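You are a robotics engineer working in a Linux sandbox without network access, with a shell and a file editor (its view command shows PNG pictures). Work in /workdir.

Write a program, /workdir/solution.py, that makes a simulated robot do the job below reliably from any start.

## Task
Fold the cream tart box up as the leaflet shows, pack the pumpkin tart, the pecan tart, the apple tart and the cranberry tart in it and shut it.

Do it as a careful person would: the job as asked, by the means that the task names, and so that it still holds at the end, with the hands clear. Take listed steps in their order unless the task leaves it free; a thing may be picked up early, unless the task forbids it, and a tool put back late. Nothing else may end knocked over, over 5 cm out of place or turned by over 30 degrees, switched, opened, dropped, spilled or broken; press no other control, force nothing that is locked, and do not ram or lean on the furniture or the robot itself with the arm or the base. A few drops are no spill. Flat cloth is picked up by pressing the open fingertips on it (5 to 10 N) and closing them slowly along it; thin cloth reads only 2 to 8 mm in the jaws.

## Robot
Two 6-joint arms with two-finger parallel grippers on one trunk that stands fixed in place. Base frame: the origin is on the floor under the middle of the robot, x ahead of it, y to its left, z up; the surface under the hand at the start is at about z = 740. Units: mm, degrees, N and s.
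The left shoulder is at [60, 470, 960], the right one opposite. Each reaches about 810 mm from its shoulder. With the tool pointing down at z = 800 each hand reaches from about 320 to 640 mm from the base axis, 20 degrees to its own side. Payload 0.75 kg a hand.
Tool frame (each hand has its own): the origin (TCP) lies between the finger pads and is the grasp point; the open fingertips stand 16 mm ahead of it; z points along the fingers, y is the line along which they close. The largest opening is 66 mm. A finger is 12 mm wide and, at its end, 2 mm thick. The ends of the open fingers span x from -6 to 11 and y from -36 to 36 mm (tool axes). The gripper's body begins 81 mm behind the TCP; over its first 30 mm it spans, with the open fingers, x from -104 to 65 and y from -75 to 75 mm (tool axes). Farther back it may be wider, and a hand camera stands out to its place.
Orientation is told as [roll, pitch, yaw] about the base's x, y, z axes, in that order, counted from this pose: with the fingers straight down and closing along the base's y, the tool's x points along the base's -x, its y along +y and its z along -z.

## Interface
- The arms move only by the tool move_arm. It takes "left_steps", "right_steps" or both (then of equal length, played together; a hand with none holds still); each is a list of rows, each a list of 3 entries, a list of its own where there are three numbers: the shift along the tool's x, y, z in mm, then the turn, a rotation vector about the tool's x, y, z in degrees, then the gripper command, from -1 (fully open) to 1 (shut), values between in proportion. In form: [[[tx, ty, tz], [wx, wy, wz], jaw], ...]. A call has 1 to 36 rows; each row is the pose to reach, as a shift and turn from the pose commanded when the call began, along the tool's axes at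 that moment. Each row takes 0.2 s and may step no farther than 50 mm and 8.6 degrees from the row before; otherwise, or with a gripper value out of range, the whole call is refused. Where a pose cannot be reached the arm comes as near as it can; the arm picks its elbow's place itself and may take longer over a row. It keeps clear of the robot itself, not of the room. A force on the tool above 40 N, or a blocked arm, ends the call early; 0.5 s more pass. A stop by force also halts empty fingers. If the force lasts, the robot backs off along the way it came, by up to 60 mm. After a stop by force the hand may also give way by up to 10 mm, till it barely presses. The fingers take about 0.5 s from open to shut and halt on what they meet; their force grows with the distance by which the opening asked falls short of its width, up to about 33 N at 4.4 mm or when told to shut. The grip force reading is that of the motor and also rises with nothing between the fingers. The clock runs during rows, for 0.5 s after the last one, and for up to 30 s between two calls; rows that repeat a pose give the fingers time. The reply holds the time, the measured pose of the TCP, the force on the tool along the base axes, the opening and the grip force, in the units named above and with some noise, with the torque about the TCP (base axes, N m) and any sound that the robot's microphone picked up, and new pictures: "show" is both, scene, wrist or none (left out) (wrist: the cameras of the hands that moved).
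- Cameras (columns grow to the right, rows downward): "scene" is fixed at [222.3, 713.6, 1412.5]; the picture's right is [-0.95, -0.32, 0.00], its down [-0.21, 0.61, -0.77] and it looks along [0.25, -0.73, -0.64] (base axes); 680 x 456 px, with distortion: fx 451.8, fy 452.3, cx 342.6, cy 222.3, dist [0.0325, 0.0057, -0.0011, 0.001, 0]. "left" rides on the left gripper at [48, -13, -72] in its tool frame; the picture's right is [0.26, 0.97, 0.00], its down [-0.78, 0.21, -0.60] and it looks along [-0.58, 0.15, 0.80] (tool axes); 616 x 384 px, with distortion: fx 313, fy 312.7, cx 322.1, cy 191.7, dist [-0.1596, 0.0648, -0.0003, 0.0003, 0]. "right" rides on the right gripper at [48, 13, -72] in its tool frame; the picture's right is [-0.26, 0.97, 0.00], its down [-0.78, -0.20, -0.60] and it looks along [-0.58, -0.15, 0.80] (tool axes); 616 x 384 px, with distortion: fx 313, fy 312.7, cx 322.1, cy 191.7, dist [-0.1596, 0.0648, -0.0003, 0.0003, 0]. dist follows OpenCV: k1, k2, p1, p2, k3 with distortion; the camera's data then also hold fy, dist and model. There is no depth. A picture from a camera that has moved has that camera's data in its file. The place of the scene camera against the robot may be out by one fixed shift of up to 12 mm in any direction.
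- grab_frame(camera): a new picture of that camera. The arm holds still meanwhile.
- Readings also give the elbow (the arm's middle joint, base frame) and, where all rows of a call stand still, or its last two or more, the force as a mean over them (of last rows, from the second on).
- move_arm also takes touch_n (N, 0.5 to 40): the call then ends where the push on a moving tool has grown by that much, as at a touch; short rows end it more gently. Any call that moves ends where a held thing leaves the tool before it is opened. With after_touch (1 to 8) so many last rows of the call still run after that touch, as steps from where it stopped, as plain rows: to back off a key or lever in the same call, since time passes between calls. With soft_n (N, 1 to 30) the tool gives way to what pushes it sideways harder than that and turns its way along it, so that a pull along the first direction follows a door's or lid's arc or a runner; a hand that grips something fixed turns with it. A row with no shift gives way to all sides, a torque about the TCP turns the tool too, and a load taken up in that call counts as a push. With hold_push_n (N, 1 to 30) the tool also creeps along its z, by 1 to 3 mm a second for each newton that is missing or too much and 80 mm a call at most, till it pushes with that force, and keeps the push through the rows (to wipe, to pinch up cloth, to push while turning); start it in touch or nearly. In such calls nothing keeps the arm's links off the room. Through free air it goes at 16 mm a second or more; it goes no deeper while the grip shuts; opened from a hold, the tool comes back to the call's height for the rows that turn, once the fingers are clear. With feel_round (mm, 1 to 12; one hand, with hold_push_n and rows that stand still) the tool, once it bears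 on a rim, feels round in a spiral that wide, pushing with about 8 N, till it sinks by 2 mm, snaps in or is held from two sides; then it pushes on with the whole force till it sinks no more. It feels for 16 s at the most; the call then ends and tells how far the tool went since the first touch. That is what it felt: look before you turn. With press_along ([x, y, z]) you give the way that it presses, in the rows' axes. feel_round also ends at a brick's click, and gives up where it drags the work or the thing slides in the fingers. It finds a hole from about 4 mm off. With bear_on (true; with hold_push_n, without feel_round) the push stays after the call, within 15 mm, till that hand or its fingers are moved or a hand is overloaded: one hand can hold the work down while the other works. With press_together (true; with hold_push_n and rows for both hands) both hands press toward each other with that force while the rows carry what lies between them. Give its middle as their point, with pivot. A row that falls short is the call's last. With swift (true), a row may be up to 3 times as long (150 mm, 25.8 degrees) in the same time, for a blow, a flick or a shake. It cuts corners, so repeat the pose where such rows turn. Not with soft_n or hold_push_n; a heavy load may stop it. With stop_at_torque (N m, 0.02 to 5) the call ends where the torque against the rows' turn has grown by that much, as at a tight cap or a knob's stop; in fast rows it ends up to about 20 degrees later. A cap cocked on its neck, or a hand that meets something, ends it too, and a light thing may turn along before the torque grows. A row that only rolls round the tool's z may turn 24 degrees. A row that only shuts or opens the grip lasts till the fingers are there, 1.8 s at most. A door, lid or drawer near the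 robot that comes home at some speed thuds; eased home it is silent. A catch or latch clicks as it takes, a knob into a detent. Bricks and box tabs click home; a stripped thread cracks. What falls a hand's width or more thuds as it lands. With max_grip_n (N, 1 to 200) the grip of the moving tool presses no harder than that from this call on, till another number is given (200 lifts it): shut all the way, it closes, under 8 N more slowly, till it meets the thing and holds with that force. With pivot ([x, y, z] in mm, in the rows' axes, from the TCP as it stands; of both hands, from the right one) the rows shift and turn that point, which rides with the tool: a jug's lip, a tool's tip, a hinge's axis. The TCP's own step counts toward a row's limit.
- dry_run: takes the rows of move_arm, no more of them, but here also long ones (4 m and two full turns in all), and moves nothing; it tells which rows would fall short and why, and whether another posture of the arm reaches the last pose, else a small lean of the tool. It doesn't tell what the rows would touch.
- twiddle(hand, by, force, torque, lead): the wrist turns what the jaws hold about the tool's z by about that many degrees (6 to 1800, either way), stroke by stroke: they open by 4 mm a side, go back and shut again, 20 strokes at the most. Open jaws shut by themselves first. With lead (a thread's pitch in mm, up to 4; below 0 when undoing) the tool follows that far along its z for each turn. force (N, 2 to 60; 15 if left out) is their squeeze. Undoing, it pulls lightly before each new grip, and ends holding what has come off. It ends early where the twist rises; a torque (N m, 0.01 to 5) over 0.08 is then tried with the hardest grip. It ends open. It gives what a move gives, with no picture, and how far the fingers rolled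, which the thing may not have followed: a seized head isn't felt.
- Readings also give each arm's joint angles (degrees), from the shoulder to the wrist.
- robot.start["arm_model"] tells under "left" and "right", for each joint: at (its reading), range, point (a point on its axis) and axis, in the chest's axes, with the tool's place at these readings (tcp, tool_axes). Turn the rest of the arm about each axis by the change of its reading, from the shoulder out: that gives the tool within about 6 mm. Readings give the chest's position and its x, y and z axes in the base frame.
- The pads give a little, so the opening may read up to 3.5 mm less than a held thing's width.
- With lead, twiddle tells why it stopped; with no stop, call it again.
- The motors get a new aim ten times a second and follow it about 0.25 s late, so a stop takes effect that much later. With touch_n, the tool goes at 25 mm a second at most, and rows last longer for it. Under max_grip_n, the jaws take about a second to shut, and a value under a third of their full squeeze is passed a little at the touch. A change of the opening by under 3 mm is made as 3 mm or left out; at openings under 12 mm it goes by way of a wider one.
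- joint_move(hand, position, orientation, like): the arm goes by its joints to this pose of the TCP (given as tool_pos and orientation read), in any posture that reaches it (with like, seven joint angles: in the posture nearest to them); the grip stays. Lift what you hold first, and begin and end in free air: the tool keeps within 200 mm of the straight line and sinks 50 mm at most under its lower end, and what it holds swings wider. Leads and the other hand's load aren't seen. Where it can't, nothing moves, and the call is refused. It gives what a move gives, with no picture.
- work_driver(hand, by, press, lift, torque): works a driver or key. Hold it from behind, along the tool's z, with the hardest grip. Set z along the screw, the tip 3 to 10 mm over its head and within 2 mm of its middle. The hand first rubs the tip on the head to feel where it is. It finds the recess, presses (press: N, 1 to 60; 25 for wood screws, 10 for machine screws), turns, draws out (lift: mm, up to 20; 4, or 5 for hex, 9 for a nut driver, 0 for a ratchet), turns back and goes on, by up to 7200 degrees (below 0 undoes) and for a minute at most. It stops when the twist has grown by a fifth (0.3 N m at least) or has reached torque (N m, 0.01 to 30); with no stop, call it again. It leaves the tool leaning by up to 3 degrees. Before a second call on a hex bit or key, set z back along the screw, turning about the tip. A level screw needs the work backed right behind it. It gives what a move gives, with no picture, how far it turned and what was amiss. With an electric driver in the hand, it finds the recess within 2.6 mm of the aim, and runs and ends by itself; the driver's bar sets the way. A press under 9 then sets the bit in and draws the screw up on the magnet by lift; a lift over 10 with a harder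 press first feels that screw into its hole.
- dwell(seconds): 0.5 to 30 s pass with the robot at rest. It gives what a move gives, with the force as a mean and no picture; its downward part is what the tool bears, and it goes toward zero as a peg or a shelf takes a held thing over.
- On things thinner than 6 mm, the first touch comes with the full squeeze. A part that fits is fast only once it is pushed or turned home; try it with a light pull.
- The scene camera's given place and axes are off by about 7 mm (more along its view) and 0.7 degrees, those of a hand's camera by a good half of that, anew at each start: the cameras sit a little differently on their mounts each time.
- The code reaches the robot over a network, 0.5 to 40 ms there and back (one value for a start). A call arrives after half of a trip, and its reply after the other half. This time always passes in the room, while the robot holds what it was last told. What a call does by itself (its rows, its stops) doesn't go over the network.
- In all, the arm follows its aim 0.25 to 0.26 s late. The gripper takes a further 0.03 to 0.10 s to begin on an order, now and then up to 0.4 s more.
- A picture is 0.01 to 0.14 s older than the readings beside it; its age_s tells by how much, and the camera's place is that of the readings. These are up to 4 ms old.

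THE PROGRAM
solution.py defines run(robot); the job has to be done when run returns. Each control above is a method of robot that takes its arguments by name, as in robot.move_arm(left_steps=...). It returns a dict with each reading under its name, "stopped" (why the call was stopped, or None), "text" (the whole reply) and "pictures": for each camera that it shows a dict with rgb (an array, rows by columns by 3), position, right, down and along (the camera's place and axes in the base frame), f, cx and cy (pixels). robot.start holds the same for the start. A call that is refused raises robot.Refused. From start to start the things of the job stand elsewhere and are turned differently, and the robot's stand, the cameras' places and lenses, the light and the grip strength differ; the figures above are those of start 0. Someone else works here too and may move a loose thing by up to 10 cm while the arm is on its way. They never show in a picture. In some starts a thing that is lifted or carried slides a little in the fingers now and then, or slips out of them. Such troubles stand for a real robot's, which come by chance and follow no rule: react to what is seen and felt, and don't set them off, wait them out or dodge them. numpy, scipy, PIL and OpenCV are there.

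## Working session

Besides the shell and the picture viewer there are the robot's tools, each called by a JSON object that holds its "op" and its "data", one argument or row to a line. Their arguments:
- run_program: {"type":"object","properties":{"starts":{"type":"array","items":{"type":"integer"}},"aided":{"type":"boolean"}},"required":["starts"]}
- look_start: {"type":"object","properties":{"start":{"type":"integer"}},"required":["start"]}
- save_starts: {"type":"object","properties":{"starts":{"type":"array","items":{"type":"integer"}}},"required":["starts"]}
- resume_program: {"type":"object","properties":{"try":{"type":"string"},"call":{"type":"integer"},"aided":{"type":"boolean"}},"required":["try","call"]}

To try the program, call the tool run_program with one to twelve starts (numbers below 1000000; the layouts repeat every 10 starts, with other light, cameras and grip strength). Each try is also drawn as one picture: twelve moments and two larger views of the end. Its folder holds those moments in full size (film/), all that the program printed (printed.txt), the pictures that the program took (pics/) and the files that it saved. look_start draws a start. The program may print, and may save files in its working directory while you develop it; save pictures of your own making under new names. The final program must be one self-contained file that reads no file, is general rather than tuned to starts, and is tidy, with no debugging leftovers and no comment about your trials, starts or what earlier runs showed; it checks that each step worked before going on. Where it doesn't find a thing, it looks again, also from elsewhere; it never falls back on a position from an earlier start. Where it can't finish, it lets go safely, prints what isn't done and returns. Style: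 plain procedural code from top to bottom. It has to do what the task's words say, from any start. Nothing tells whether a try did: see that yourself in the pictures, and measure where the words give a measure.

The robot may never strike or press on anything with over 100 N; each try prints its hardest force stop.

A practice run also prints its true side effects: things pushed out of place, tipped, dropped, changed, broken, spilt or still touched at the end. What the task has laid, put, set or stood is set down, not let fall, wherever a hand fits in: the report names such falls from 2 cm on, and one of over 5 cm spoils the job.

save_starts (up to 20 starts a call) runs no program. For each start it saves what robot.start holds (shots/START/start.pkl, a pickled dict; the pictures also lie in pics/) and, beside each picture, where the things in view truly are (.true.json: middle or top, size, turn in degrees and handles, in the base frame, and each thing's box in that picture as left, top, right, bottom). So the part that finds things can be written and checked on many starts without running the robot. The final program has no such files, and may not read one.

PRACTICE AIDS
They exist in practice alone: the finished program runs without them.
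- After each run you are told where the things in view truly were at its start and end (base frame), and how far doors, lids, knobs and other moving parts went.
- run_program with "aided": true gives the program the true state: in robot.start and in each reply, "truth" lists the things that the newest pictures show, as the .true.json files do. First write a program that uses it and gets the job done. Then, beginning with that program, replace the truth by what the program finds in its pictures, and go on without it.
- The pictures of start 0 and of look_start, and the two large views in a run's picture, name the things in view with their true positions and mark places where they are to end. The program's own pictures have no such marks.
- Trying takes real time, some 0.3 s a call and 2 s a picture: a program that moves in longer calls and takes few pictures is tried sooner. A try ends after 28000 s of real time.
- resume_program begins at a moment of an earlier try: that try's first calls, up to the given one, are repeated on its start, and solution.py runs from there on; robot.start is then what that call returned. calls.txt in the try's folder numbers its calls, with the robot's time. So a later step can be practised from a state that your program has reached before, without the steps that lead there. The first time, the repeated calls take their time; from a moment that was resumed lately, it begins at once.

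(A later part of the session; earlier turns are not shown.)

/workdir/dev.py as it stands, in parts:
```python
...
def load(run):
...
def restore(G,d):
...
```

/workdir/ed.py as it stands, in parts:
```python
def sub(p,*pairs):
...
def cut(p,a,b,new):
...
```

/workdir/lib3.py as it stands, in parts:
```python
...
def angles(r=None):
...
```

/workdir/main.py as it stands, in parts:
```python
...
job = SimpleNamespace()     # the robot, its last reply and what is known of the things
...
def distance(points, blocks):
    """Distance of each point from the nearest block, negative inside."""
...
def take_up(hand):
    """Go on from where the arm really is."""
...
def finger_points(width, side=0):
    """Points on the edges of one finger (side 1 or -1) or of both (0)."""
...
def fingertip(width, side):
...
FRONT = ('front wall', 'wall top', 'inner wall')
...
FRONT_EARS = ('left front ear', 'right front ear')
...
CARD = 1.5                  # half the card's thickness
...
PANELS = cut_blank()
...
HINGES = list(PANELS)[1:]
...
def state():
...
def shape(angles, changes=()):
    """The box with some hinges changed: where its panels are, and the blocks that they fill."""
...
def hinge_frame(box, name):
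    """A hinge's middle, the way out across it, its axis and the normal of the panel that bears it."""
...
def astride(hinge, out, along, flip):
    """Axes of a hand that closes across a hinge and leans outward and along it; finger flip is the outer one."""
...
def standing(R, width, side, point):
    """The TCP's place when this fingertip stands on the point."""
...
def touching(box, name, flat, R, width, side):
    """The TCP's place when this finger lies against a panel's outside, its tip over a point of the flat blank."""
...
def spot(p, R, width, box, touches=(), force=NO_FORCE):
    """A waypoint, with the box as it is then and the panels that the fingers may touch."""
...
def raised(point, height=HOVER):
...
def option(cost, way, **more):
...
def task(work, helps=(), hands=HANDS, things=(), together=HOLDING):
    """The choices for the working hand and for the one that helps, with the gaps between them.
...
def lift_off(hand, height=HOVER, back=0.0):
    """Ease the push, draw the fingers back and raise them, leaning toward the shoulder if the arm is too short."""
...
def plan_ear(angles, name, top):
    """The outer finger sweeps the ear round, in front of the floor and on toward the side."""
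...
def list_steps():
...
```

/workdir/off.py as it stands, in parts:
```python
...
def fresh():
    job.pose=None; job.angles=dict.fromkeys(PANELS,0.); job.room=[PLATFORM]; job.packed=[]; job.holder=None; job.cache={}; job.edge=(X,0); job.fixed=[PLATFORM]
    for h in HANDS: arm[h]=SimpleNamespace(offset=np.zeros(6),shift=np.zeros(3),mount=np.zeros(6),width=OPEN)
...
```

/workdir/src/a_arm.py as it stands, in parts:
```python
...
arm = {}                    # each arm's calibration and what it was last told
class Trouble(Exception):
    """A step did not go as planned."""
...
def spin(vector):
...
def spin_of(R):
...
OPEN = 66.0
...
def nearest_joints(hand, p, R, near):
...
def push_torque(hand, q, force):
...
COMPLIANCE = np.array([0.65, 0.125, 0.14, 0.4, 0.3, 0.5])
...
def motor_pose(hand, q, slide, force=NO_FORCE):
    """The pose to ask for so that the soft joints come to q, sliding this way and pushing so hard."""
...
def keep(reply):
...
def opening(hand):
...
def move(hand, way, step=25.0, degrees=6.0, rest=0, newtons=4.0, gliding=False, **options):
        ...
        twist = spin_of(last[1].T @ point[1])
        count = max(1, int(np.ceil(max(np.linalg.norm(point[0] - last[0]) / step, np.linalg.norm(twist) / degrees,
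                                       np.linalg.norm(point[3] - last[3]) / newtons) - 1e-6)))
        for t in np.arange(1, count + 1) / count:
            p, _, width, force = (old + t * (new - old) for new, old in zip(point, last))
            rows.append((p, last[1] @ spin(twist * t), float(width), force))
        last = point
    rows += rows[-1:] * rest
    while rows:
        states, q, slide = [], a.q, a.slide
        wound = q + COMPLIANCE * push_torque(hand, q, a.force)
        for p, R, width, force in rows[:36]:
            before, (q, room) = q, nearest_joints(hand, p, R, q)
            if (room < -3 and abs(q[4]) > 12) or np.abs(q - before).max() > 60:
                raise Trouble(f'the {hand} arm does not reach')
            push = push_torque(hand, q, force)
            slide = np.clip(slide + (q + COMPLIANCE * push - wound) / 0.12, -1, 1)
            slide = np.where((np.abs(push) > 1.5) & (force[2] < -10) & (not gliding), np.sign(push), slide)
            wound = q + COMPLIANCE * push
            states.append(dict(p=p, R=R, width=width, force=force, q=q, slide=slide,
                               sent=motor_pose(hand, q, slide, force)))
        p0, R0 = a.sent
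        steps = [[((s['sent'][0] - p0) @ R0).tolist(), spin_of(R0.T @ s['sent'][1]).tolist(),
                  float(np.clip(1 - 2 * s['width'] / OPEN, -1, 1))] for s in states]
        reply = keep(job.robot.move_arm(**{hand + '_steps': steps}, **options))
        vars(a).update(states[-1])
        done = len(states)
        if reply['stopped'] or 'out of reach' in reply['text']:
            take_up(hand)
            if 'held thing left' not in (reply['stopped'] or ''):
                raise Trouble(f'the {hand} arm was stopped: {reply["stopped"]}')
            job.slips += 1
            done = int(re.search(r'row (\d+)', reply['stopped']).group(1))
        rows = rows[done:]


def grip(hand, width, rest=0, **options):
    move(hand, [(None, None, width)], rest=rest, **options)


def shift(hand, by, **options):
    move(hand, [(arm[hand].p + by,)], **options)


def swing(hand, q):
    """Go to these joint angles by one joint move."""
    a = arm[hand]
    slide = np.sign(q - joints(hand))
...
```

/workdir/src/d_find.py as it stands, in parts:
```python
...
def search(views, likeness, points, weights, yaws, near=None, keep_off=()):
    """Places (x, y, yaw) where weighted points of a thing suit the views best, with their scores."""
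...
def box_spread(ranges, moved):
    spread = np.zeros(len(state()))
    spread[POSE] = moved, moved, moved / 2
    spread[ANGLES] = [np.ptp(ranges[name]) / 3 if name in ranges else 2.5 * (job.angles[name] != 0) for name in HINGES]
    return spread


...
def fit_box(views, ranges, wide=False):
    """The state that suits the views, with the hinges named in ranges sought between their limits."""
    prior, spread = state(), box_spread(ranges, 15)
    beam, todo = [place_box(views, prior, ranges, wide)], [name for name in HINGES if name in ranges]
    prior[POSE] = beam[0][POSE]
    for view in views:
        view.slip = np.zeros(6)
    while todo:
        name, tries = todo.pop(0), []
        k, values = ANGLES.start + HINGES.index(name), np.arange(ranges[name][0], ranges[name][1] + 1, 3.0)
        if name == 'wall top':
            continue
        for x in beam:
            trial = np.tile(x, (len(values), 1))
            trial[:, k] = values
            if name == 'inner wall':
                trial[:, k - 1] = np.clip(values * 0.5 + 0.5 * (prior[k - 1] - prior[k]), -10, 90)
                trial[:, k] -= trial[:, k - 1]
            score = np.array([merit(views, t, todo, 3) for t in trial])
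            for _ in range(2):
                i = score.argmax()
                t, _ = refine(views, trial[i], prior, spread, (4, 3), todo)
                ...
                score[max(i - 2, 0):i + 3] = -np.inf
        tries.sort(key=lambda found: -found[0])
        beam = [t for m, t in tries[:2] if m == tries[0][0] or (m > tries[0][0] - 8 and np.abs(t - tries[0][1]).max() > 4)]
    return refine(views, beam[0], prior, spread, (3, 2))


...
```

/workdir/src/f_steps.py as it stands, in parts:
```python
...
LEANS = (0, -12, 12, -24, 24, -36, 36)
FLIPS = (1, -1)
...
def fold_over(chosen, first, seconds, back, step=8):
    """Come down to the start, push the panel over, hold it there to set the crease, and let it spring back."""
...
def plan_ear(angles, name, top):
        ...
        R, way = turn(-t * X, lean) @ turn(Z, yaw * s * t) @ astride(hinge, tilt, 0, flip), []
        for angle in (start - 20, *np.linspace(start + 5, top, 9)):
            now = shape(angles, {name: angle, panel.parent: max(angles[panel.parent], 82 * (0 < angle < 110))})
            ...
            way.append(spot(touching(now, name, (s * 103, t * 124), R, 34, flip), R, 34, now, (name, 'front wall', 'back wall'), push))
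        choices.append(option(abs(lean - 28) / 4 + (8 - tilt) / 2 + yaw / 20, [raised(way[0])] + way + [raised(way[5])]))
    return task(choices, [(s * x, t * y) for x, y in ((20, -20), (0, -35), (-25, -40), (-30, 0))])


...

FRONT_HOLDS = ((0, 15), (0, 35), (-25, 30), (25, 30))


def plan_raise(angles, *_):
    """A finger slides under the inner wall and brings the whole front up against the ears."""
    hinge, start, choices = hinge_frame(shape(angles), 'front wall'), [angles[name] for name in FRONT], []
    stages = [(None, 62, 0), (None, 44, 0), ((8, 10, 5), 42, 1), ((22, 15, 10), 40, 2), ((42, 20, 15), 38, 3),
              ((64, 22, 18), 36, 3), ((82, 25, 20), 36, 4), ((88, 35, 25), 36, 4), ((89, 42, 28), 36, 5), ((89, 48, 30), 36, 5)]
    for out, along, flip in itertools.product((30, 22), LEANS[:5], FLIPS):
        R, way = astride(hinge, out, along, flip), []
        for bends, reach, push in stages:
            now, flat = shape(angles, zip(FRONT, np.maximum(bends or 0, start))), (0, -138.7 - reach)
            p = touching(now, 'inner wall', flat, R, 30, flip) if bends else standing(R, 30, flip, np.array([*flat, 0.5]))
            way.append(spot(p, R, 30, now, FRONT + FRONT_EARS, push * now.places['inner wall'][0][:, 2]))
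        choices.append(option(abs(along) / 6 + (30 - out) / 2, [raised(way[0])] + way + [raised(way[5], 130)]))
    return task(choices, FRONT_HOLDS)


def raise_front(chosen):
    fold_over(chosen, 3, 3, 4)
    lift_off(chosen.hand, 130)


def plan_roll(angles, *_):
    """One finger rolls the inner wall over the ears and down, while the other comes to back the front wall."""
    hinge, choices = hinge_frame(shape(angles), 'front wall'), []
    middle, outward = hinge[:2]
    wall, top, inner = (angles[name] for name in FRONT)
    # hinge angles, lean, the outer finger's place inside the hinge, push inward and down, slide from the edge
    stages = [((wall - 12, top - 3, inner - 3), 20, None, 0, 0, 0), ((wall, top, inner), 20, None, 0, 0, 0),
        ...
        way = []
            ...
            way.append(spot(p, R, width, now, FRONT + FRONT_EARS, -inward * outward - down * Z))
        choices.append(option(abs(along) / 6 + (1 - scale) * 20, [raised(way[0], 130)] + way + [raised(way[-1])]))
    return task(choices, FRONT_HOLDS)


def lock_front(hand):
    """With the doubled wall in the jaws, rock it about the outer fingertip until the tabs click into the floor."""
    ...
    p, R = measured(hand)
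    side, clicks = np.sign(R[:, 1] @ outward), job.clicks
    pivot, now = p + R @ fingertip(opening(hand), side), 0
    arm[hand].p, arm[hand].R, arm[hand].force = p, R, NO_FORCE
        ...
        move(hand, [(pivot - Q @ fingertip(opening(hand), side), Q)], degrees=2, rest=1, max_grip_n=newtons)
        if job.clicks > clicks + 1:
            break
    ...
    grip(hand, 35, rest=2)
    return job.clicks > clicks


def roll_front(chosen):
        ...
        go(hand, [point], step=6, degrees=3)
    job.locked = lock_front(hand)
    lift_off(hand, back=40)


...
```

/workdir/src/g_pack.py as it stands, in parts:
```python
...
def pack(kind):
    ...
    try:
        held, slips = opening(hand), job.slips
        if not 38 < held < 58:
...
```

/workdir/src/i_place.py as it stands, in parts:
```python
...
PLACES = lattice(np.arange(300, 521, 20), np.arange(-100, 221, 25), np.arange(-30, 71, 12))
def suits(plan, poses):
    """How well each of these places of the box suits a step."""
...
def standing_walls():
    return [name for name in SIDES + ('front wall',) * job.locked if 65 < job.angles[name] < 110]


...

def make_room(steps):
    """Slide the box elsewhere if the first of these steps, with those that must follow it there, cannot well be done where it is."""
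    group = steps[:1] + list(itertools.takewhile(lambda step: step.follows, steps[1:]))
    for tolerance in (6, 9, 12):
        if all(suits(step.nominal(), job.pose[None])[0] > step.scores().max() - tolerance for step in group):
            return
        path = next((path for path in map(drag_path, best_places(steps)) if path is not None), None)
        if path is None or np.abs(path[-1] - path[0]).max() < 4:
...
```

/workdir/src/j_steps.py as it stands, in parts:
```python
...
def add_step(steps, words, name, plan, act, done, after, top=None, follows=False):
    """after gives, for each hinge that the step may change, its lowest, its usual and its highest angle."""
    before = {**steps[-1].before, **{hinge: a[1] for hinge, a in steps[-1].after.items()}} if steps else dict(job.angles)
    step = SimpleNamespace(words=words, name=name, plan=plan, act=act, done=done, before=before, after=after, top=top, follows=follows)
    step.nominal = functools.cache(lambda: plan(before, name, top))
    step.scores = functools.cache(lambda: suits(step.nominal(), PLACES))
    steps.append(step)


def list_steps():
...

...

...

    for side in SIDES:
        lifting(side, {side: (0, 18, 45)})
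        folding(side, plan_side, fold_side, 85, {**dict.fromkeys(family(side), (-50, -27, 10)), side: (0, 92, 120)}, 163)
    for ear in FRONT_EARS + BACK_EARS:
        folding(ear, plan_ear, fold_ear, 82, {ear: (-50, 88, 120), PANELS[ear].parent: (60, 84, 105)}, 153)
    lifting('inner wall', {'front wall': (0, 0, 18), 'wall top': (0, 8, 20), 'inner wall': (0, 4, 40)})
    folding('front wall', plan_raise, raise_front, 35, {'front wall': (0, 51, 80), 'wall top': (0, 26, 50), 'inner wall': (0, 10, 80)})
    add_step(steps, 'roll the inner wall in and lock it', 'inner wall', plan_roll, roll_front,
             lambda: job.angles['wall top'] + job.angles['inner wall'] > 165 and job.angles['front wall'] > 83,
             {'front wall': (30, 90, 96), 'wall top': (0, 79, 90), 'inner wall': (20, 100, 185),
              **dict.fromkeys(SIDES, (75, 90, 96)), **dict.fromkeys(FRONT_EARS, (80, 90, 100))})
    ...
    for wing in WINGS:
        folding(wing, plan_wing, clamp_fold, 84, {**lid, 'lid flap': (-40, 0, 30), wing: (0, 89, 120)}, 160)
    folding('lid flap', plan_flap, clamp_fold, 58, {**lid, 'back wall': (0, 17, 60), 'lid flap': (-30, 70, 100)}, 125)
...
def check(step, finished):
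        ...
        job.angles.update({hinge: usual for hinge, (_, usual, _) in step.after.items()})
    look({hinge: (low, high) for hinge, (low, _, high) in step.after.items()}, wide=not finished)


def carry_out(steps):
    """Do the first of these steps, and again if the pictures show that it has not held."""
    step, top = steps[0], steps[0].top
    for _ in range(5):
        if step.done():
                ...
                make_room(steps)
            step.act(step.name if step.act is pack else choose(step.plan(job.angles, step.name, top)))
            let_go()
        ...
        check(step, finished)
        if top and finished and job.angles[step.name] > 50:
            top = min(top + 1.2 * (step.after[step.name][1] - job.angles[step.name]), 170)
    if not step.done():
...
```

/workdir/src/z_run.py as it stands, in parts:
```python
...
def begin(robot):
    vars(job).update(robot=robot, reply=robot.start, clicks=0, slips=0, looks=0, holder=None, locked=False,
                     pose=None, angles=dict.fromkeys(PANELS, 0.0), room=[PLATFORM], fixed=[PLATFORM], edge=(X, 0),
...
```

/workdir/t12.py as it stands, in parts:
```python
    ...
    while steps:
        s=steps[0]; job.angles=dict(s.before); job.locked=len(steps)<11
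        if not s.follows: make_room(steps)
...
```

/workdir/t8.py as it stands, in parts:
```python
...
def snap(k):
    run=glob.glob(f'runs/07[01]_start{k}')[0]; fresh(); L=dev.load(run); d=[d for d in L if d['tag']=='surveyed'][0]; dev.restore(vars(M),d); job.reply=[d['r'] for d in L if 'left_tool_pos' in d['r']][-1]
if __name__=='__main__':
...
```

```bash
cd /workdir && for k in 5 6 7; do echo == $k; cut -c1-150 runs/073_start$k/out.txt | grep -v '^   hand\|OVERRIDE\|tarts' | awk '/^(4|5|6|7|8|9|1[0-9]) /{p=1} p||/Trying/'; done
```

```text
== 5
4 fold the left front ear n 282 t 426
      hold [24.6 44.5 25.9] FW -8 WT 6 LS 129 LFE 12 n 298
   look 3 [369.2 207.4  42.8] err [ 0.5 -0.  -0.7] LFE 1/1 n 315
   carry [369.2 207.4  42.8] [360. 150.  30.] n 315
   look 2 [361.  149.3  29.9] err [-0.2  0.  -0.7]  n 335
      hold [-0.4 -0.5  0.5] LS 84 LFE 152 n 349
   look 2 [360.8 150.4  29.9] err [ 0.6  0.  -0.6] LS 83/83 LFE 88/87 n 363
5 fold the right front ear n 363 t 544
   carry [360.8 150.4  29.9] [340. 100.   6.] n 363
   look 2 [340.1 101.    5.5] err [-0.6  0.8  0. ]  n 382
      hold [-5.4 -1.5 -3.2] RS 111 RFE 13 n 397
Trying to fold the right front ear: the right arm was stopped: stopped in row 4 (right hand): the arm was blocked (hand on something outside); the com
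Backing off: the right arm was stopped: stopped in row 4 (right hand): the arm was blocked (hand on something outside); the commanded pose is now the 
   look 2 [293.3  77.1 -38. ] err [-1.6  1.4 -0.5] LS 91/92 RFE -2/-1 n 414
   carry [293.3  77.1 -38. ] [320. 100. -18.] n 414
   look 2 [320.5 101.6 -18.4] err [-1.2  0.6 -0.9]  n 433
      hold [-0.3 -0.   0.7] RS 83 RFE 155 n 447
   look 2 [321.2 101.8 -18.2] err [-0.4  0.9 -0.7] RS 82/83 RFE 89/89 n 459
6 fold the left back ear n 459 t 686
   carry [321.2 101.8 -18.2] [360.  25. -18.] n 459
   look 2 [361.  24. -18.] err [-0.4 -0.3 -0.5]  n 479
      hold [ 0.1 -0.3  0.9] LS 84 LBE 151 n 494
   look 2 [361.1  24.5 -18. ] err [-0.2  0.2 -0.6] LS 82/82 LBE 85/86 n 508
7 fold the right back ear n 508 t 757
      hold [0.8 0.4 0.5] RBE 160 n 522
   look 2 [360.7  24.4 -18.1] err [-0.7  0.1 -0.6] RBE 91/92 n 534
8 lift the inner wall n 534 t 797
   carry [360.7  24.4 -18.1] [320. 150.   6.] n 534
   look 2 [320.5 150.2   5.8] err [ 0.3  0.2 -0.8]  n 554
      hold [ 1.4  6.2 -2.6] IW 7 LFE 81 RS 92 RFE 102 n 573
   look 2 [321.4 161.4   3.2] err [-0.7  0.4 -0.4] WT 6/3 LFE 83/81 RS 90/91 n 584
9 fold the front wall n 584 t 876
      hold [-0.7  1.   0.4] FW 91 WT 50 IW 24 LFE 97 RFE 94 n 598
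   look 2 [320.8 161.9   3.2] err [-0.3 -0.1 -0.3] FW 51/50 WT 23/26 IW 12/10 LFE 87/87 n 612
10 roll the inner wall in and lock it n 612 t 918
      rolled [-0.5 -0.   0.4] FW 90 WT 98 IW 59 LS 90 n 632
      clicks 2 n 647
   look 2 [324.3 165.2   1.5] err [ 0.2  1.2 -0. ] FW 90/90 WT 82/80 IW 96/99 LS 90/90 LFE 81/90! RFE 81/90! n 659
11 lift the lid flap n 659 t 981
      hold [ 0.2 -4.   0. ] LF 10 LFE 90 RFE 90 n 676
   look 2 [325.5 154.5   1.2] err [-0.7  0.5 -0.3] LF 11/10 LFE 80/90! RFE 80/90! n 689
12 fold the back wall n 689 t 1030
   carry [325.5 154.5   1.2] [340.  75.  -6.] n 689
   look 4 [339.9  75.2  -6.4] err [-1.   1.1 -0.9] LFE 81/90! RFE 86/90 n 716
      hold [ 0.3 -2.6  0.8] WT 87 BW 90 LFE 90 LBE 90 n 732
   look 4 [339.7  72.7  -6. ] err [-0.2  0.5 -0.5] BW 41/41 L 13/13 LF 14/12 LFE 81/90! n 756
13 fold the left lid wing n 756 t 1144
      hold [ 1.5 -0.8  0.6] WT 88 IW 91 LF -20 LFE 90 LLW 152 n 771
   look 2 [340.   72.7  -5.9] err [ 0.1  0.6 -0.4] LF -4/-4 LFE 78/90! LLW 81/81 n 786
      hold [0.8 0.4 0.4] WT 88 IW 91 LF -18 LLW 155 n 800
   look 2 [340.2  74.6  -5.3] err [0.3 0.4 0.2] BW 38/37 LFE 90/90 LLW 92/92 n 816
14 fold the right lid wing n 816 t 1235
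Trying to fold the right lid wing: no hand reaches.
   look 2 [339.2  74.6  -5.5] err [-0.7  0.5  0. ]  n 827
Trying to fold the right lid wing: no hand reaches.
   look 4 [340.   73.9  -5.3] err [ 0.1 -0.2  0.2] RFE 85/90! n 845
Trying to fold the right lid wing: no hand reaches.
   look 4 [340.5  75.   -5.3] err [0.7 0.8 0.2] RFE 85/90! n 863
GIVING UP too many tries
calls 868 robot s 1313.9 real s 2164 cpu 146 02:04:31
== 6
4 fold the left front ear n 225 t 342
   carry [378.2 106.1  59.9] [380. 100.  42.] n 225
   look 2 [379.7  99.6  42.3] err [-0.2 -0.2  0.5]  n 244
      hold [12.5 23.7 19.5] LS 137 LFE -8 n 258
   look 3 [391.3 122.5  61.7] err [ 0.3  0.7 -0.1] LFE -1/-1 n 273
   carry [391.3 122.5  61.7] [380. 100.  42.] n 273
   look 3 [379.3  98.7  42. ] err [ 0.4 -0.1  0.2]  n 296
      hold [-0.3  0.6 -0.3] LS 84 LFE 149 n 310
   look 2 [379.4  98.7  42.1] err [ 0.5 -0.1  0.3] LS 82/82 LFE 86/86 n 325
5 fold the right front ear n 325 t 497
   carry [379.4  98.7  42.1] [380.  50. -18.] n 325
Trying to fold the right front ear: row 2 steps farther than a row can; nothing moved.
   look 2 [378.1  48.9 -17.8] err [-0.6  0.2 -0.6]  n 348
Trying to fold the right front ear: the right arm was stopped: stopped in row 17 (right hand): the force on the tool passed its limit at 41 N (the rea
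   look 2 [390.6  61.9 -40. ] err [-1.2 -0.8  0.2] BW 2/3 LS 91/92 RS 88/88 RFE 6/4 n 374
   carry [390.6  61.9 -40. ] [380.  50. -18.] n 374
   look 4 [380.3  48.2 -17.7] err [-1.5  0.4  0.5]  n 402
      hold [ 0.9  0.3 -0.5] RS 83 RFE 154 n 416
   look 2 [380.7  48.3 -17.8] err [-1.   0.5  0.3] RS 82/83 RFE 88/88 n 430
6 fold the left back ear n 430 t 659
      hold [ 0.5  0.3 -0.4] LS 85 LBE 152 n 444
   look 2 [381.2  48.1 -17.7] err [-0.5  0.3  0.5] LS 83/84 LBE 88/87 n 457
7 fold the right back ear n 457 t 700
      hold [ 0.6  0.7 -0.4] RBE 154 n 472
   look 2 [381.3  49.4 -17.9] err [-0.4  1.6  0.3] RBE 88/88 n 486
8 lift the inner wall n 486 t 746
   carry [381.3  49.4 -17.9] [320. 150.   6.] n 486
   look 2 [320.5 146.7   6. ] err [-0.5 -0.3  0.2]  n 503
      hold [-1.4 10.7 -0.5] WT 11 IW 40 n 520
   look 2 [317.9 160.8   6.2] err [-0.2 -0.2  0.4] WT 9/3 IW 8/17 LFE 83/81 n 531
9 fold the front wall n 531 t 822
      hold [-0.6 -0.4 -0.4] FW 91 WT 26 IW 51 LFE 97 RFE 95 n 546
   look 2 [317.7 162.2   6.2] err [-0.4  1.2  0.4] FW 49/50 WT 20/11 IW 19/26 n 561
10 roll the inner wall in and lock it n 561 t 870
   carry [317.7 162.2   6.2] [320. 100.  -6.] n 561
   look 2 [319.8  99.6  -6.4] err [-1.1  0.7 -0.2]  n 580
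      rolled [ 1.3 -0.3  0.1] FW 89 IW 110 LFE 90 n 600
      clicks 0 n 627
   look 4 [319.2  98.4  -6.6] err [-0.7  0.4 -0.4] FW 68/52! WT 46/31! IW -1/72! LS 87/88 LFE 96/86! RS 87/88 n 647
      rolled [-0.3 -0.6  0.5] FW 65 WT 15 IW 102 LFE 88 n 668
      clicks 0 n 695
Trying to roll the inner wall in and lock it: the right arm was stopped: stopped in row 4 (right hand): the arm was blocked; the commanded pose is now
   LOOK FAILED the box is not where or as it should be
   look 0 [319.2  98.6  -6.7] err [-92.2 165.9  46.5] FW 52/41! WT 31/19 IW 72/58! BW 1/9! LS 87/22! LFE 96/85! LBE 86/70! RFE 89/82! n 724
   carry [411.4 -67.3 -53.2] [320. 100.  -6.] n 724
   look 2 [317.6 101.7  -5.5] err [-1.4 -0.3 -0.4] FW 41/41 WT 27/19 IW 54/58 BW 7/8 LS 22/22 LFE 86/85 LBE 69/70 RFE 84/84 n 744
      rolled [ 1.1 -0.   0.4] FW 92 WT 53 IW 37 LFE 126 RFE 128 n 764
Trying to roll the inner wall in and lock it: row 1 steps farther than a row can; nothing moved.
Backing off: row 1 steps farther than a row can; nothing moved.
   look 2 [308.  114.6  -8.5] err [-1.  -0.5 -0.3] FW 55/54 WT 32/28 IW 51/58 RS 83/84 RFE 87/88 n 778
GIVING UP too many tries
calls 783 robot s 1195.5 real s 2003 cpu 145 02:04:52
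== 7
4 fold the left front ear n 222 t 340
      hold [-1.4 -0.8 -0.1] LS 84 LFE 156 n 236
   look 2 [390.2 150.9  17.3] err [1.9 1.5 0.2] LS 82/82 LFE 91/89 RBE -41/-42 n 248
5 fold the right front ear n 248 t 376
   carry [390.2 150.9  17.3] [380. 125. -18.] n 248
   look 4 [378.9 123.6 -18.2] err [ 0.6  0.2 -0.4]  n 276
      hold [-0.7  1.3  0.3] RS 114 RFE 12 n 290
   look 2 [369.1 121.1 -25. ] err [ 0.8  0.7 -0.2] RFE 2/2 n 304
   carry [369.1 121.1 -25. ] [380. 125. -18.] n 304
   look 2 [378.6 124.1 -18.6] err [ 0.3 -0.3 -0.8]  n 324
      hold [-0.5  0.4  0.8] RS 83 RFE 153 n 338
   look 2 [379.3 124.5 -18.6] err [ 1.   0.  -0.8] RS 83/83 RFE 89/88 n 352
6 fold the left back ear n 352 t 542
Trying to fold the left back ear: the left arm was stopped: stopped in row 3 (left hand): the force on the tool passed its limit at 50 N (the readings
   look 2 [379.9 124.7 -18.5] err [ 1.5  0.3 -0.7] LS 88/88 LBE -30/-30 n 379
      hold [-0.9 -1.7  0.8] LBE 152 n 393
   look 2 [379.  124.8 -18.5] err [ 0.7  1.4 -0.7] LS 82/82 LBE 86/87 n 407
7 fold the right back ear n 407 t 619
      hold [ 1.4 -1.8 -1.3] RS 91 RBE 155 n 421
   look 2 [381.6 123.4 -20.3] err [ 1.2  1.  -0.5] RS 86/86 RBE 87/89 n 436
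8 lift the inner wall n 436 t 662
      hold [-3.   5.6 -0.7] LFE 78 RS 92 RFE 78 n 455
   look 3 [386.2 133.2 -19.8] err [-0.1 -0.2  0.1] WT 5/3 IW -2/0 LS 77/78 LFE 79/77 RS 91/91 RFE 80/78 n 469
      hold [ 0.4  4.3 -0.4] WT 12 IW 48 RFE 74 n 486
   look 2 [389.2 139.8 -20.3] err [ 0.9  0.4 -0.4] WT 11/4 IW 16/23 RFE 75/73 n 496
9 fold the front wall n 496 t 756
      hold [-0.3  0.1  0.3] FW 83 WT 20 IW 67 LFE 88 RS 83 RFE 88 n 511
   look 4 [389.8 141.3 -20.2] err [ 1.5  0.8 -0.3] FW 44/45 WT 18/8 IW 28/36 LFE 86/88 RS 83/83 RFE 75/88! n 533
10 roll the inner wall in and lock it n 533 t 811
   carry [389.8 141.3 -20.2] [380. 100.   6.] n 533
   look 2 [380.7  99.7   5.7] err [ 1.3  1.3 -0.5] RFE 88/88 n 551
      rolled [-0.5 -0.6  0.4] FW 89 WT 25 IW 113 LS 84 n 572
      clicks 0 n 599
   look 3 [379.5  98.7   5.6] err [ 1.1  1.3 -0.6] FW 53/52 WT 37/32 IW 67/73 LS 87/88 RS 87/88 n 616
      rolled [-0.6 -0.7  0.6] FW 66 WT 17 IW 100 n 636
      clicks 0 n 663
Trying to roll the inner wall in and lock it: the left arm was stopped: stopped in row 1 (right hand): the arm was blocked; the commanded pose is now 
   LOOK FAILED the box is not where or as it should be
   look 0 [379.   98.1   5.6] err [ -9.7 118.6  77.4] FW 53/42! n 691
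   carry [388.7 -20.5 -71.9] [380.  75.  -6.] n 691
   look 2 [381.4  74.9  -5.9] err [ 1.   0.4 -0.1] FW 42/42 IW 64/72 n 708
      rolled [-1.1 -1.   0.1] FW 71 WT 13 IW 101 LFE 93 RBE 83 n 728
      clicks 0 n 755
Trying to roll the inner wall in and lock it: the right arm was stopped: stopped in row 3 (right hand): the arm was blocked; the commanded pose is now
   look 4 [372.9 -58.2 -37.6] err [-0.9  1.4 -0.7] FW 24/23 WT 31/22 IW 48/59 BW 7/8 L 9/8 LS 91/43! LFE 98/86! LBE 85/59! RBE 84/84 n 776
GIVING UP too many tries
calls 781 robot s 1159.7 real s 2048 cpu 135 02:04:31
```

```bash
cd /workdir && python c.py 073_start5 624 651; echo; python c.py 073_start2 508 520; python c.py 073_start6 336 342;  python c.py 073_start0 498 531 | cut -c1-80 | awk 'NR%3==0'
```

```text
624 move_ r 4 p 316 85 826 o 21 -25 -4 F -2 -7 2 w 65.8 
625 move_ r 2 p 316 88 820 o 21 -25 -4 F -2 -5 3 w 66.0 
626 move_ r 1 p 316 91 814 o 21 -25 -4 F -1 -5 3 w 58.8 
627 move_ r 2 p 315 93 809 o 22 -25 -4 F -1 -1 4 w 53.4 
628 move_ r 2 p 315 95 800 o 22 -25 -4 F -1 -2 5 w 49.6 
629 move_ r 2 p 316 93 792 o 16 -26 -2 F -1 -3 4 w 40.5 
630 move_ r 3 p 318 93 793 o 8 -27 0 F -2 -6 7 w 29.6 
631 move_ r 2 p 319 90 790 o 2 -28 3 F -1 -1 4 w 19.0 stopped in row 2 (right hand): the held thing left the tool; the commanded pose is now the measured one
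632 photo scene ('318 160 741', 3.0)
633 move_ r 3 p 320 90 790 o 2 -28 3 F 0 -0 2 w 16.8 
634 move_ r 4 p 319 88 790 o 8 -27 1 F 1 6 -1 w 14.5 
635 move_ r 4 p 318 86 789 o 13 -27 -0 F 2 7 1 w 12.9 
636 move_ r 4 p 317 86 789 o 18 -27 -1 F 3 9 -0 w 13.6 
637 move_ r 5 p 317 87 790 o 11 -27 0 F -2 -7 4 w 12.2 
638 move_ r 5 p 319 89 791 o 3 -27 2 F -3 -8 4 w 11.6 
639 move_ r 5 p 321 91 793 o -6 -28 4 F -3 -8 6 w 8.7 
640 move_ r 5 p 320 88 791 o 2 -28 4 F 4 12 0 w 8.7 
641 move_ r 5 p 318 86 790 o 9 -27 2 F 2 6 -4 w 10.2 
642 move_ r 5 p 319 87 790 o 2 -28 3 F -2 -8 5 w 8.8 
643 move_ r 2 p 319 87 790 o 2 -28 3 F 4 10 2 w 8.8 
644 move_ r 5 p 317 86 789 o 9 -27 2 F 2 8 -1 w 10.5 
645 move_ r 5 p 319 88 790 o 2 -28 3 F -2 -7 4 w 9.0  heard: click, click
646 move_ r 1 p 319 88 790 o 2 -28 3 F 2 8 1 w 8.7 
647 move_ r 3 p 317 85 785 o 2 -27 3 F 2 6 -2 w 34.7 
648 move_ r 3 p 303 85 847 o 2 -27 2 F 0 0 -3 w 34.7 
649 move_ l 2 p 348 190 773 o 14 -1 -173 F 1 0 -2 w 0.0 
650 move_ l 4 p 344 191 859 o 14 -2 -173 F -1 1 -2 w 0.0 
651 joint r 0 p 343 -98 1006 o -3 -16 23 F 3 4 1 w 34.7 

508 move_ l 1 p 472 150 842 o 0 8 62 F -6 3 0 w 25.7 
509 move_ l 5 p 472 151 785 o -0 8 61 F 1 -2 1 w 25.7 
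510 move_ l 2 p 472 150 785 o -0 9 61 F 1 -2 5 w 2.0 
511 move_ l 17 p 454 11 787 o -3 8 91 F -7 6 0 w 2.0 
512 move_ l 2 p 455 10 785 o -3 8 91 F -6 7 2 w 2.0 
513 move_ l 2 p 456 9 785 o -3 8 91 F -2 2 2 w 26.0 
514 move_ l 1 p 456 9 785 o -3 8 91 F -2 2 1 w 26.0 
515 move_ l 1 p 454 10 793 o -3 8 91 F 1 -2 -2 w 26.0 
516 move_ l 3 p 456 17 874 o -4 8 92 F 0 0 -3 w 26.0 
517 move_ r 1 p 328 -329 1023 o 9 -20 21 F 2 0 -0 w 65.8 
518 move_ r 1 p 330 -328 1030 o 9 -20 21 F -0 1 -2 w 65.8 
519 joint l 0 p 326 352 1016 o 2 -18 -32 F 3 -2 1 w 26.0 
520 joint r 0 p 228 -46 940 o -24 8 55 F -1 -4 -1 w 65.8 
336 move_ l 1 p 452 22 798 o 5 -0 -111 F 3 -5 -1 w 25.8 
337 move_ l 3 p 450 24 877 o 4 -0 -111 F -0 -1 -3 w 25.8 
338 move_ r 1 p 326 -339 1018 o 6 -18 22 F 1 1 0 w 65.9 
339 move_ r 1 p 326 -340 1025 o 6 -18 22 F -0 0 -4 w 65.9 
340 joint l 0 p 327 340 1020 o -2 -20 -30 F 3 -1 3 w 25.8 
341 joint r 0 p 513 -144 929 o -26 -19 150 F -4 -2 1 w 65.9 
500 move_ r 2 p 425 -52 788 o 2 1 11 F -5 -3 9 w 23.7 
503 move_ r 4 p 425 -58 787 o 5 1 11 F 4 3 -1 w 10.4 
506 move_ r 5 p 425 -59 788 o 9 1 11 F -6 -6 3 w 10.4 
509 move_ r 5 p 425 -58 787 o 1 1 11 F 7 8 -2 w 8.3 
512 move_ r 2 p 425 -58 788 o 0 1 11 F 3 3 1 w 8.6 
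515 move_ r 2 p 425 -58 788 o 1 1 11 F 0 -1 -1 w 8.8 
518 move_ r 2 p 425 -58 788 o 1 1 11 F 3 3 2 w 8.6 
521 move_ r 2 p 424 -58 788 o 0 1 11 F 5 5 3 w 8.6 
524 move_ r 2 p 424 -58 788 o 0 1 11 F 3 3 5 w 9.1 
527 move_ r 1 p 425 -58 788 o 0 1 11 F -2 -4 -1 w 8.1 
530 move_ l 2 p 415 70 760 o 39 5 -177 F 1 -1 -2 w 0.0 
```

```bash
cd /workdir && cat > t14.py <<'E'
from off import *
L=dev.load(glob.glob('runs/073_start2')[0]); fresh(); dev.restore(vars(M),[x for x in L if x['tag']=='surveyed'][0])
d=[d for d in L if d['n']==513 and d['call']!='mark'][0]; job.reply=d['r']; print(d['r']['left_joint angles']); take_up('left')
class R:
    def move_arm(s,**kw): print(np.round([r[0]+r[1] for r in kw['left_steps']],1)); return dict(job.reply)
job.robot=R(); lift_off('left')
for n in (510,511,512,513,514): print([np.round(r[0]+r[1],1).tolist() for r in [d for d in L if d['n']==n and d['call']!='mark'][0]['kw']['left_steps']][-2:])
E
python t14.py; grep -n "farther\|efused" runs/073_start2/calls.txt | head; sed -n 512,517p runs/073_start2/calls.txt | cut -c1-200
```

```text
[48.5, 59.4, 0.0, 46.0, 3.0, 66.1, 138.8]
[[ -0.    0.    0.   -0.   -0.   -0. ]
 [  8.4  -5.5 -40.9   1.    0.8  -0.3]
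 [ 12.   -7.2 -69.4   1.1   0.8  -0.6]]
[[0.0, 0.0, 0.0, 0.0, 0.0, 0.0], [0.0, 0.0, 0.0, 0.0, 0.0, 0.0]]
[[124.0, -51.9, 12.0, 7.3, -0.9, -27.8], [132.6, -54.8, 13.1, 7.8, -1.0, -29.7]]
[[0.1, -0.2, 2.9, 0.2, 0.2, 0.0], [0.1, -0.2, 2.9, 0.2, 0.2, 0.0]]
[[0.0, 0.0, 0.0, 0.0, 0.0, 0.0], [0.0, 0.0, 0.0, 0.0, 0.0, 0.0]]
[[0.0, 0.0, 0.0, 0.0, 0.0, 0.0]]
512 793.1 s move_arm
513 794.2 s move_arm
514 794.9 s move_arm
515 795.6 s move_arm
516 796.7 s move_arm
517 797.4 s move_arm
```

```bash
cd /workdir && cat > t15.py <<'E'
from t8 import *
snap(0); steps=list_steps(); ang=dict(steps[4].before)
for start in (-41,-14,0):
    ang['left front ear']=start; plan=plan_ear(ang,'left front ear',153); print(start,len(plan.work))
    for c in sorted(plan.work,key=lambda c:c.cost)[:3]:
        p,R,w,f,box,_=c.way[1]; now=shape(ang)
        print(' cost',c.cost,'tips',[p+R@fingertip(w,s) for s in (1,-1)],'to ear/side',[[round(float(distance(finger_points(w,s)@R.T+p,[now.blocks[n]]).min())) for n in ('left front ear','left side')] for s in (1,-1)])
E
python t15.py
```

```text
-41 61
 cost 0.0 tips [array([-129.,  -85.,   25.]), array([-96., -87.,  29.])] to ear/side [[16, 47], [-1, 12]]
 cost 0.0 tips [array([-96., -88.,  29.]), array([-129.,  -85.,   25.])] to ear/side [[-1, 12], [15, 47]]
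 cost 1.0 tips [array([-133.,  -79.,   25.]), array([-101.,  -71.,   34.])] to ear/side [[16, 49], [1, 13]]
-14 80
 cost 0.0 tips [array([-113., -112.,   24.]), array([ -79., -114.,   28.])] to ear/side [[20, 42], [5, 31]]
 cost 0.0 tips [array([ -79., -114.,   28.]), array([-113., -112.,   24.])] to ear/side [[5, 31], [20, 42]]
 cost 1.0 tips [array([-115., -110.,   24.]), array([ -84., -102.,   34.])] to ear/side [[19, 45], [-1, 19]]
0 80
 cost 0.0 tips [array([-100., -120.,   24.]), array([ -67., -122.,   28.])] to ear/side [[18, 41], [9, 41]]
 cost 0.0 tips [array([ -67., -122.,   28.]), array([-101., -120.,   24.])] to ear/side [[9, 41], [18, 41]]
 cost 1.0 tips [array([-103., -119.,   24.]), array([ -72., -111.,   33.])] to ear/side [[19, 43], [2, 29]]
```

```bash
cd /workdir && python - <<'E'
from ed import sub,cut
cut('a_arm.py',"    while rows:\n        states, q, slide","def grip(",'''    states, q, slide = [], a.q, a.slide
    wound = q + COMPLIANCE * push_torque(hand, q, a.force)
    for p, R, width, force in rows:
        before, (q, room) = q, nearest_joints(hand, p, R, q)
        if (room < -3 and abs(q[4]) > 12) or np.abs(q - before).max() > 60:
            raise Trouble(f'the {hand} arm does not reach')
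        push = push_torque(hand, q, force)
        slide = np.clip(slide + (q + COMPLIANCE * push - wound) / 0.12, -1, 1)
        slide = np.where((np.abs(push) > 1.5) & (force[2] < -10) & (not gliding), np.sign(push), slide)
        wound = q + COMPLIANCE * push
        states.append(dict(p=p, R=R, width=width, force=force, q=q, slide=slide, sent=motor_pose(hand, q, slide, force)))
    play(hand, states, **options)


def play(hand, states, **options):
    """Send the motors through these states, with rows in between where a step would be too long."""
    a = arm[hand]
    while states:
        (p0, R0), rows = a.sent, []
        while len(rows) < min(36, len(states)):
            (p, R), state = states[len(rows) - 1]['sent'] if rows else a.sent, states[len(rows)]
            by, twist = state['sent'][0] - p, spin_of(R.T @ state['sent'][1])
            if np.linalg.norm(by) > 45 or np.linalg.norm(twist) > 8:
                states.insert(len(rows), {**state, 'sent': (p + by / 2, R @ spin(twist / 2))})
            else:
                rows.append([((p + by - p0) @ R0).tolist(), spin_of(R0.T @ state['sent'][1]).tolist(),
                             float(np.clip(1 - 2 * state['width'] / OPEN, -1, 1))])
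        reply, done = keep(job.robot.move_arm(**{hand + '_steps': rows}, **options)), len(rows)
        vars(a).update(states[done - 1])
        if reply['stopped'] or 'out of reach' in reply['text']:
            take_up(hand)
            if 'held thing left' not in (reply['stopped'] or ''):
                raise Trouble(f'the {hand} arm was stopped: {reply["stopped"]}')
            done = int(re.search(r'row (\\d+)', reply['stopped']).group(1))
        states = states[done:]


''')
sub('z_run.py',("clicks=0, slips=0, ","clicks=0, "),("holder=None, locked=False,","holder=None, locked=(),"))
sub('g_pack.py',("held, slips = opening(hand), job.slips","held = opening(hand)"))
cut('f_steps.py',"        for angle in (start - 20, *np","        choices.append(option(abs(lean - 28)",'''        for angle in (start, *np.linspace(start + 5, top, 9)):
            now = shape(angles, {name: angle, panel.parent: max(angles[panel.parent], 82 * (0 < angle < 110))})
            push, width = np.clip(angle / 35, 0, 2.5) * (angle > start) * now.places[name][0][:, 2], np.interp(angle, [0, 60], [54, 34])
            p = touching(now, name, (s * 103, t * 124), R, width, flip) + 16 * flip * R[:, 1] * (angle == start)
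            way.append(spot(p, R, width, now, (name, 'front wall', 'back wall'), push))
''')
cut('f_steps.py',"def plan_raise(","def plan_roll(",'''def plan_raise(angles, *_):
    """A finger slides under the inner wall and brings the whole front up against the ears.

    Then its tip pushes close above the wall top, so that this narrow strip is creased rather than the inner wall.
    """
    hinge, start, choices = hinge_frame(shape(angles), 'front wall'), [angles[name] for name in FRONT], []
    # hinge angles, the fingertip's distance from the inner wall's hinge, push, opening
    stages = [(None, 62, 0, 30), (None, 44, 0, 30), ((8, 10, 5), 42, 1, 30), ((22, 15, 10), 40, 2, 36), ((42, 18, 15), 35, 3, 44),
              ((60, 20, 17), 25, 3, 52), ((76, 22, 18), 14, 4, 60), ((87, 28, 20), 10, 8, 60), ((89, 42, 20), 10, 12, 60),
              ((89, 58, 20), 10, 13, 60), ((89, 76, 20), 10, 14, 60), ((89, 95, 20), 10, 15, 60)]
    for out, along, flip in itertools.product((30, 22), LEANS[:5], FLIPS):
        R, way = astride(hinge, out, along, flip), []
        for bends, reach, push, width in stages:
            now, flat = shape(angles, zip(FRONT, np.maximum(bends or 0, start))), (0, -138.7 - reach)
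            p = touching(now, 'inner wall', flat, R, width, flip) if bends else standing(R, width, flip, np.array([*flat, 0.5]))
            way.append(spot(p, R, width, now, FRONT + FRONT_EARS, push * now.places['inner wall'][0][:, 2]))
        choices.append(option(abs(along) / 6 + (30 - out) / 2, [raised(way[0])] + way + [raised(way[5], 130)]))
    return task(choices, FRONT_HOLDS)


def raise_front(chosen):
    fold_over(chosen, 3, 4, 6, step=6)
    lift_off(chosen.hand, 130)


''')
cut('f_steps.py',"    wall, top, inner = (angles","        choices.append(option(abs(along) / 6 + (1 - scale)",'''    wall, bent = angles['front wall'], angles['wall top'] + angles['inner wall']
    # the wall's angle and the bend above it, lean, the outer finger's place inside the hinge, push inward and down, slide from the edge
    stages = [(wall - 12, bent - 6, 20, None, 0, 0, 0), (wall, bent, 20, None, 0, 0, 0),
              (max(wall, 75), bent + 3, 20, None, 1, 0.5, 0), (87, bent + 7, 20, None, 1.5, 1, 0)]
    later = [(89, 62, 20, None, 1.5, 2, 0), (88, 75, 20, None, 0.5, 3, 1), (86, 86, 20, -14, 0.5, 3, 1), (84, 99, 20, -11, 0, 3, 2),
             (83, 114, 20, -9, -1, 3, 3), (85, 130, 15, -6, -1, 3, 6), (87, 146, 8, -4, -1, 2, 9), (89, 162, 2, -3, -1, 1, 11)]
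    stages += [stage for stage in later if stage[1] > min(bent + 9, 160)]
    for scale, along, flip in itertools.product((1, 0.7), LEANS, FLIPS):
        way = []
        for wall, bent, out, outer, inward, down, slid in stages:
            top = min(0.75 * bent, 90)
            R, now, flat = astride(hinge, out * scale, along, flip), shape(angles, zip(FRONT, (wall, top, bent - top))), (0, -181.7 + slid)
            Q, t = now.places['inner wall']
            inside = (middle - t - Q @ [*flat, -CARD]) @ outward
            width = OPEN if outer is None else np.clip((inside - outer) / abs(R[:, 1] @ outward), 12, OPEN)
            p = touching(now, 'inner wall', flat, R, width, -flip)
            way.append(spot(p, R, width, now, FRONT + FRONT_EARS, -inward * outward - down * Z))
''')
sub('f_steps.py',("side, clicks = np.sign(R[:, 1] @ outward), job.clicks","side = np.sign(R[:, 1] @ outward)"),("pivot, now = p + R @ fingertip(opening(hand), side), 0","pivot = p + R @ fingertip(opening(hand), side)"),
 ("if job.clicks > clicks + 1:","if job.clicks >= TABS:"),("    return job.clicks > clicks\n",""),("job.locked = lock_front(hand)","lock_front(hand)"),
 ("FRONT_HOLDS = (","TABS = 2\nFRONT_HOLDS = ("))
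sub('i_place.py',("('front wall',) * job.locked","('front wall',) * bool(job.locked)"),
("""    for tolerance in (6, 9, 12):
""","""    for tolerance in (6, 9, 12):
        for step in group:
            expect(step, job.angles)
"""),
("def make_room(steps):","""def expect(step, angles):
    \"\"\"Lay a step out for a box that comes to it with these angles; both results are worked out when first asked for.\"\"\"
    step.before = dict(angles)
    step.nominal = functools.cache(lambda: step.plan(step.before, step.name, step.top))
    step.scores = functools.cache(lambda: suits(step.nominal(), PLACES))


def make_room(steps):"""))
sub('j_steps.py',("done=done, before=before, after","done=done, after"),("""    step.nominal = functools.cache(lambda: plan(before, name, top))
    step.scores = functools.cache(lambda: suits(step.nominal(), PLACES))
""","    expect(step, before)\n"),("else dict(job.angles)","else job.angles"),
("{side: (0, 18, 45)}","{side: (0, 18, 45)}"),("(-50, -27, 10)), side: (0, 92, 120)}","(-55, -38, 10)), side: (0, 93, 120)}"),("(-50, 88, 120), PANELS[ear].parent: (60, 84, 105)","(-55, 88, 120), PANELS[ear].parent: (60, 83, 105)"),
("'wall top': (0, 26, 50), 'inner wall': (0, 10, 80)}","'wall top': (0, 58, 90), 'inner wall': (0, 18, 130)}"),
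("lambda: job.angles['wall top'] + job.angles['inner wall'] > 165 and job.angles['front wall'] > 83,","lambda: bool(job.locked),"),
("'wall top': (0, 79, 90), 'inner wall': (20, 100, 185)","'wall top': (0, 86, 90), 'inner wall': (20, 93, 185)"),
("wing: (0, 89, 120)}, 160)","wing: (0, 89, 120)}, 168)"),
("""wide=not finished)

""","""wide=not finished)
    if step.act is roll_front and job.clicks >= TABS and job.angles['front wall'] > 83:
        job.locked = tuple(step.after)
        job.angles.update({hinge: usual for hinge, (_, usual, _) in step.after.items()})

"""),
("    step, top = steps[0], steps[0].top\n","    step = steps[0]\n"),("step.plan(job.angles, step.name, top)","step.plan(job.angles, step.name, step.top)"),
("if top and finished","if step.top and finished"),("top = min(top + 1.2","step.top = min(step.top + 1.2"))
sub('d_find.py',("2.5 * (job.angles[name] != 0) for name in HINGES]","2.5 * (job.angles[name] != 0 and name not in job.locked)\n                      for name in HINGES]"),
("            for _ in range(2):\n                i = score","            for _ in range(keep):\n                i = score"),
("        name, tries = todo.pop(0), []\n","        name, tries = todo.pop(0), []\n        keep, within = (4, np.inf) if name == 'front wall' else (2, 8)      # the front wall shows few edges of its own\n"),
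("tries[:2] if m == tries[0][0] or (m > tries[0][0] - 8 and","tries[:keep] if m == tries[0][0] or (m > tries[0][0] - within and"))
sub('d_find.py',("keep, within =","count, within ="),("in range(keep)","in range(count)"),("tries[:keep]","tries[:count]"))
sub('/workdir/t12.py',("job.locked=len(steps)<11","job.locked=('front wall',)*(len(steps)<11)"))
sub('/workdir/off.py',("job.edge=(X,0);","job.locked=(); job.edge=(X,0);"))
sub('/workdir/t8.py',("job.reply=[d","job.locked=(); job.reply=[d"))
E
./build.sh; python t15.py; cat > t16.py <<'E'
from t8 import *
snap(0); steps=list_steps()
for k in map(int,sys.argv[1:]):
    s=steps[k]; t=time.time(); p=s.nominal(); sc=s.scores(); print(s.words,len(p.work),len(p.helps),'clear',max(c.clear for c in p.work),'best',sc.max(),PLACES[sc.argmax()],'n within 6:',(sc>sc.max()-6).sum(),'t %.1f'%(time.time()-t))
    c=min(p.work,key=lambda c:c.cost)
    if k in (9,10):
        for P,R,w,f,box,_ in c.way: print('   ',[(P+R@fingertip(w,s))[1:] for s in (1,-1)],round(w),f[1:])
E
python t16.py 4 5 6 7 8 9 10 11 12 13 14 15
```

```text
-41 66
 cost 0.0 tips [array([-134., -105.,   23.]), array([ -80., -109.,   30.])] to ear/side [[16, 56], [15, 26]]
 cost 0.0 tips [array([ -80., -109.,   30.]), array([-134., -105.,   23.])] to ear/side [[15, 26], [15, 57]]
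 cost 1.0 tips [array([-135., -108.,   21.]), array([-85., -95.,  36.])] to ear/side [[14, 61], [1, 13]]
-14 80
 cost 0.0 tips [array([-110., -121.,   22.]), array([ -57., -124.,   28.])] to ear/side [[16, 47], [28, 47]]
 cost 0.0 tips [array([ -57., -124.,   28.]), array([-110., -121.,   22.])] to ear/side [[29, 47], [16, 47]]
 cost 1.0 tips [array([-112., -125.,   19.]), array([ -62., -112.,   35.])] to ear/side [[14, 53], [18, 33]]
0 80
 cost 0.0 tips [array([ -98., -123.,   21.]), array([ -44., -126.,   28.])] to ear/side [[16, 43], [30, 55]]
 cost 0.0 tips [array([ -44., -126.,   28.]), array([ -98., -123.,   21.])] to ear/side [[30, 55], [16, 43]]
 cost 1.0 tips [array([ -99., -128.,   19.]), array([ -49., -115.,   34.])] to ear/side [[15, 49], [23, 43]]
fold the left front ear 74 357 clear 18.0 best 16.266666650772095 [380.   0.  18.] n within 6: 201 t 3.4
fold the right front ear 73 355 clear 18.0 best 16.266666650772095 [380.   0. -18.] n within 6: 111 t 3.0
fold the left back ear 65 313 clear 18.0 best 16.562501192092896 [380.   0. -30.] n within 6: 148 t 3.2
fold the right back ear 65 297 clear 18.0 best 16.562501192092896 [380.   0.   6.] n within 6: 246 t 3.0
lift the inner wall 24 0 clear 14.624087050274593 best 14.624087050274593 [380. 125. -18.] n within 6: 56 t 0.4
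fold the front wall 20 153 clear 18.0 best 11.340574264526367 [460.  25.  18.] n within 6: 140 t 1.3
    [array([-201.,   82.]), array([-175.,   98.])] 30 [0. 0.]
    [array([-201.,    2.]), array([-175.,   16.])] 30 [0. 0.]
    [array([-183.,    2.]), array([-157.,   16.])] 30 [0. 0.]
    [array([-179.,   21.]), array([-153.,   36.])] 30 [0. 1.]
    [array([-164.,   51.]), array([-132.,   69.])] 36 [1. 1.]
    [array([-133.,   74.]), array([-95.,  96.])] 44 [3. 1.]
    [array([-107.,   77.]), array([-61., 103.])] 52 [ 3. -0.]
    [array([-88.,  70.]), array([-36., 100.])] 60 [ 4. -2.]
    [array([-76.,  66.]), array([-24.,  96.])] 60 [ 6. -6.]
    [array([-70.,  63.]), array([-18.,  93.])] 60 [  6. -10.]
    [array([-68.,  60.]), array([-16.,  90.])] 60 [  3. -13.]
    [array([-66.,  56.]), array([-14.,  86.])] 60 [ -1. -14.]
    [array([-66.,  51.]), array([-14.,  81.])] 60 [ -6. -14.]
    [array([-107.,  117.]), array([-61., 143.])] 52 [0. 0.]
roll the inner wall in and lock it 28 208 clear 18.0 best 10.871857166290283 [380. -50. -18.] n within 6: 364 t 1.9
    [array([-172.,  119.]), array([-110.,  141.])] 66 [0. 0.]
    [array([-172.,   59.]), array([-110.,   81.])] 66 [-0.  0.]
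    [array([-150.,   60.]), array([-88.,  83.])] 66 [-0.  0.]
    [array([-114.,   53.]), array([-52.,  76.])] 66 [ 1. -0.]
    [array([-99.,  42.]), array([-37.,  65.])] 66 [ 2. -1.]
    [array([-96.,  42.]), array([-38.,  63.])] 61 [ 0. -3.]
    [array([-92.,  35.]), array([-40.,  54.])] 56 [-0. -3.]
    [array([-90.,  26.]), array([-43.,  43.])] 51 [-1. -3.]
    [array([-88.,  22.]), array([-49.,  33.])] 40 [-1. -3.]
    [array([-86.,  22.]), array([-56.,  27.])] 29 [-1. -2.]
    [array([-84.,  22.]), array([-64.,  23.])] 20 [-1. -1.]
    [array([-84.,  90.]), array([-64.,  90.])] 20 [0. 0.]
lift the lid flap 10 0 clear 18.0 best 18.0 [ 380. -100.    6.] n within 6: 438 t 0.5
fold the back wall 28 27 clear 18.0 best 11.847943305969238 [380. -25. -18.] n within 6: 241 t 1.3
fold the left lid wing 7 278 clear 18.0 best 8.199999988079071 [ 380. -100.   18.] n within 6: 374 t 1.5
fold the right lid wing 7 275 clear 18.0 best 8.199999988079071 [ 380. -100.   30.] n within 6: 300 t 1.3
fold the lid flap 30 278 clear 18.0 best 11.766666650772095 [380. -25. -18.] n within 6: 347 t 2.5
```

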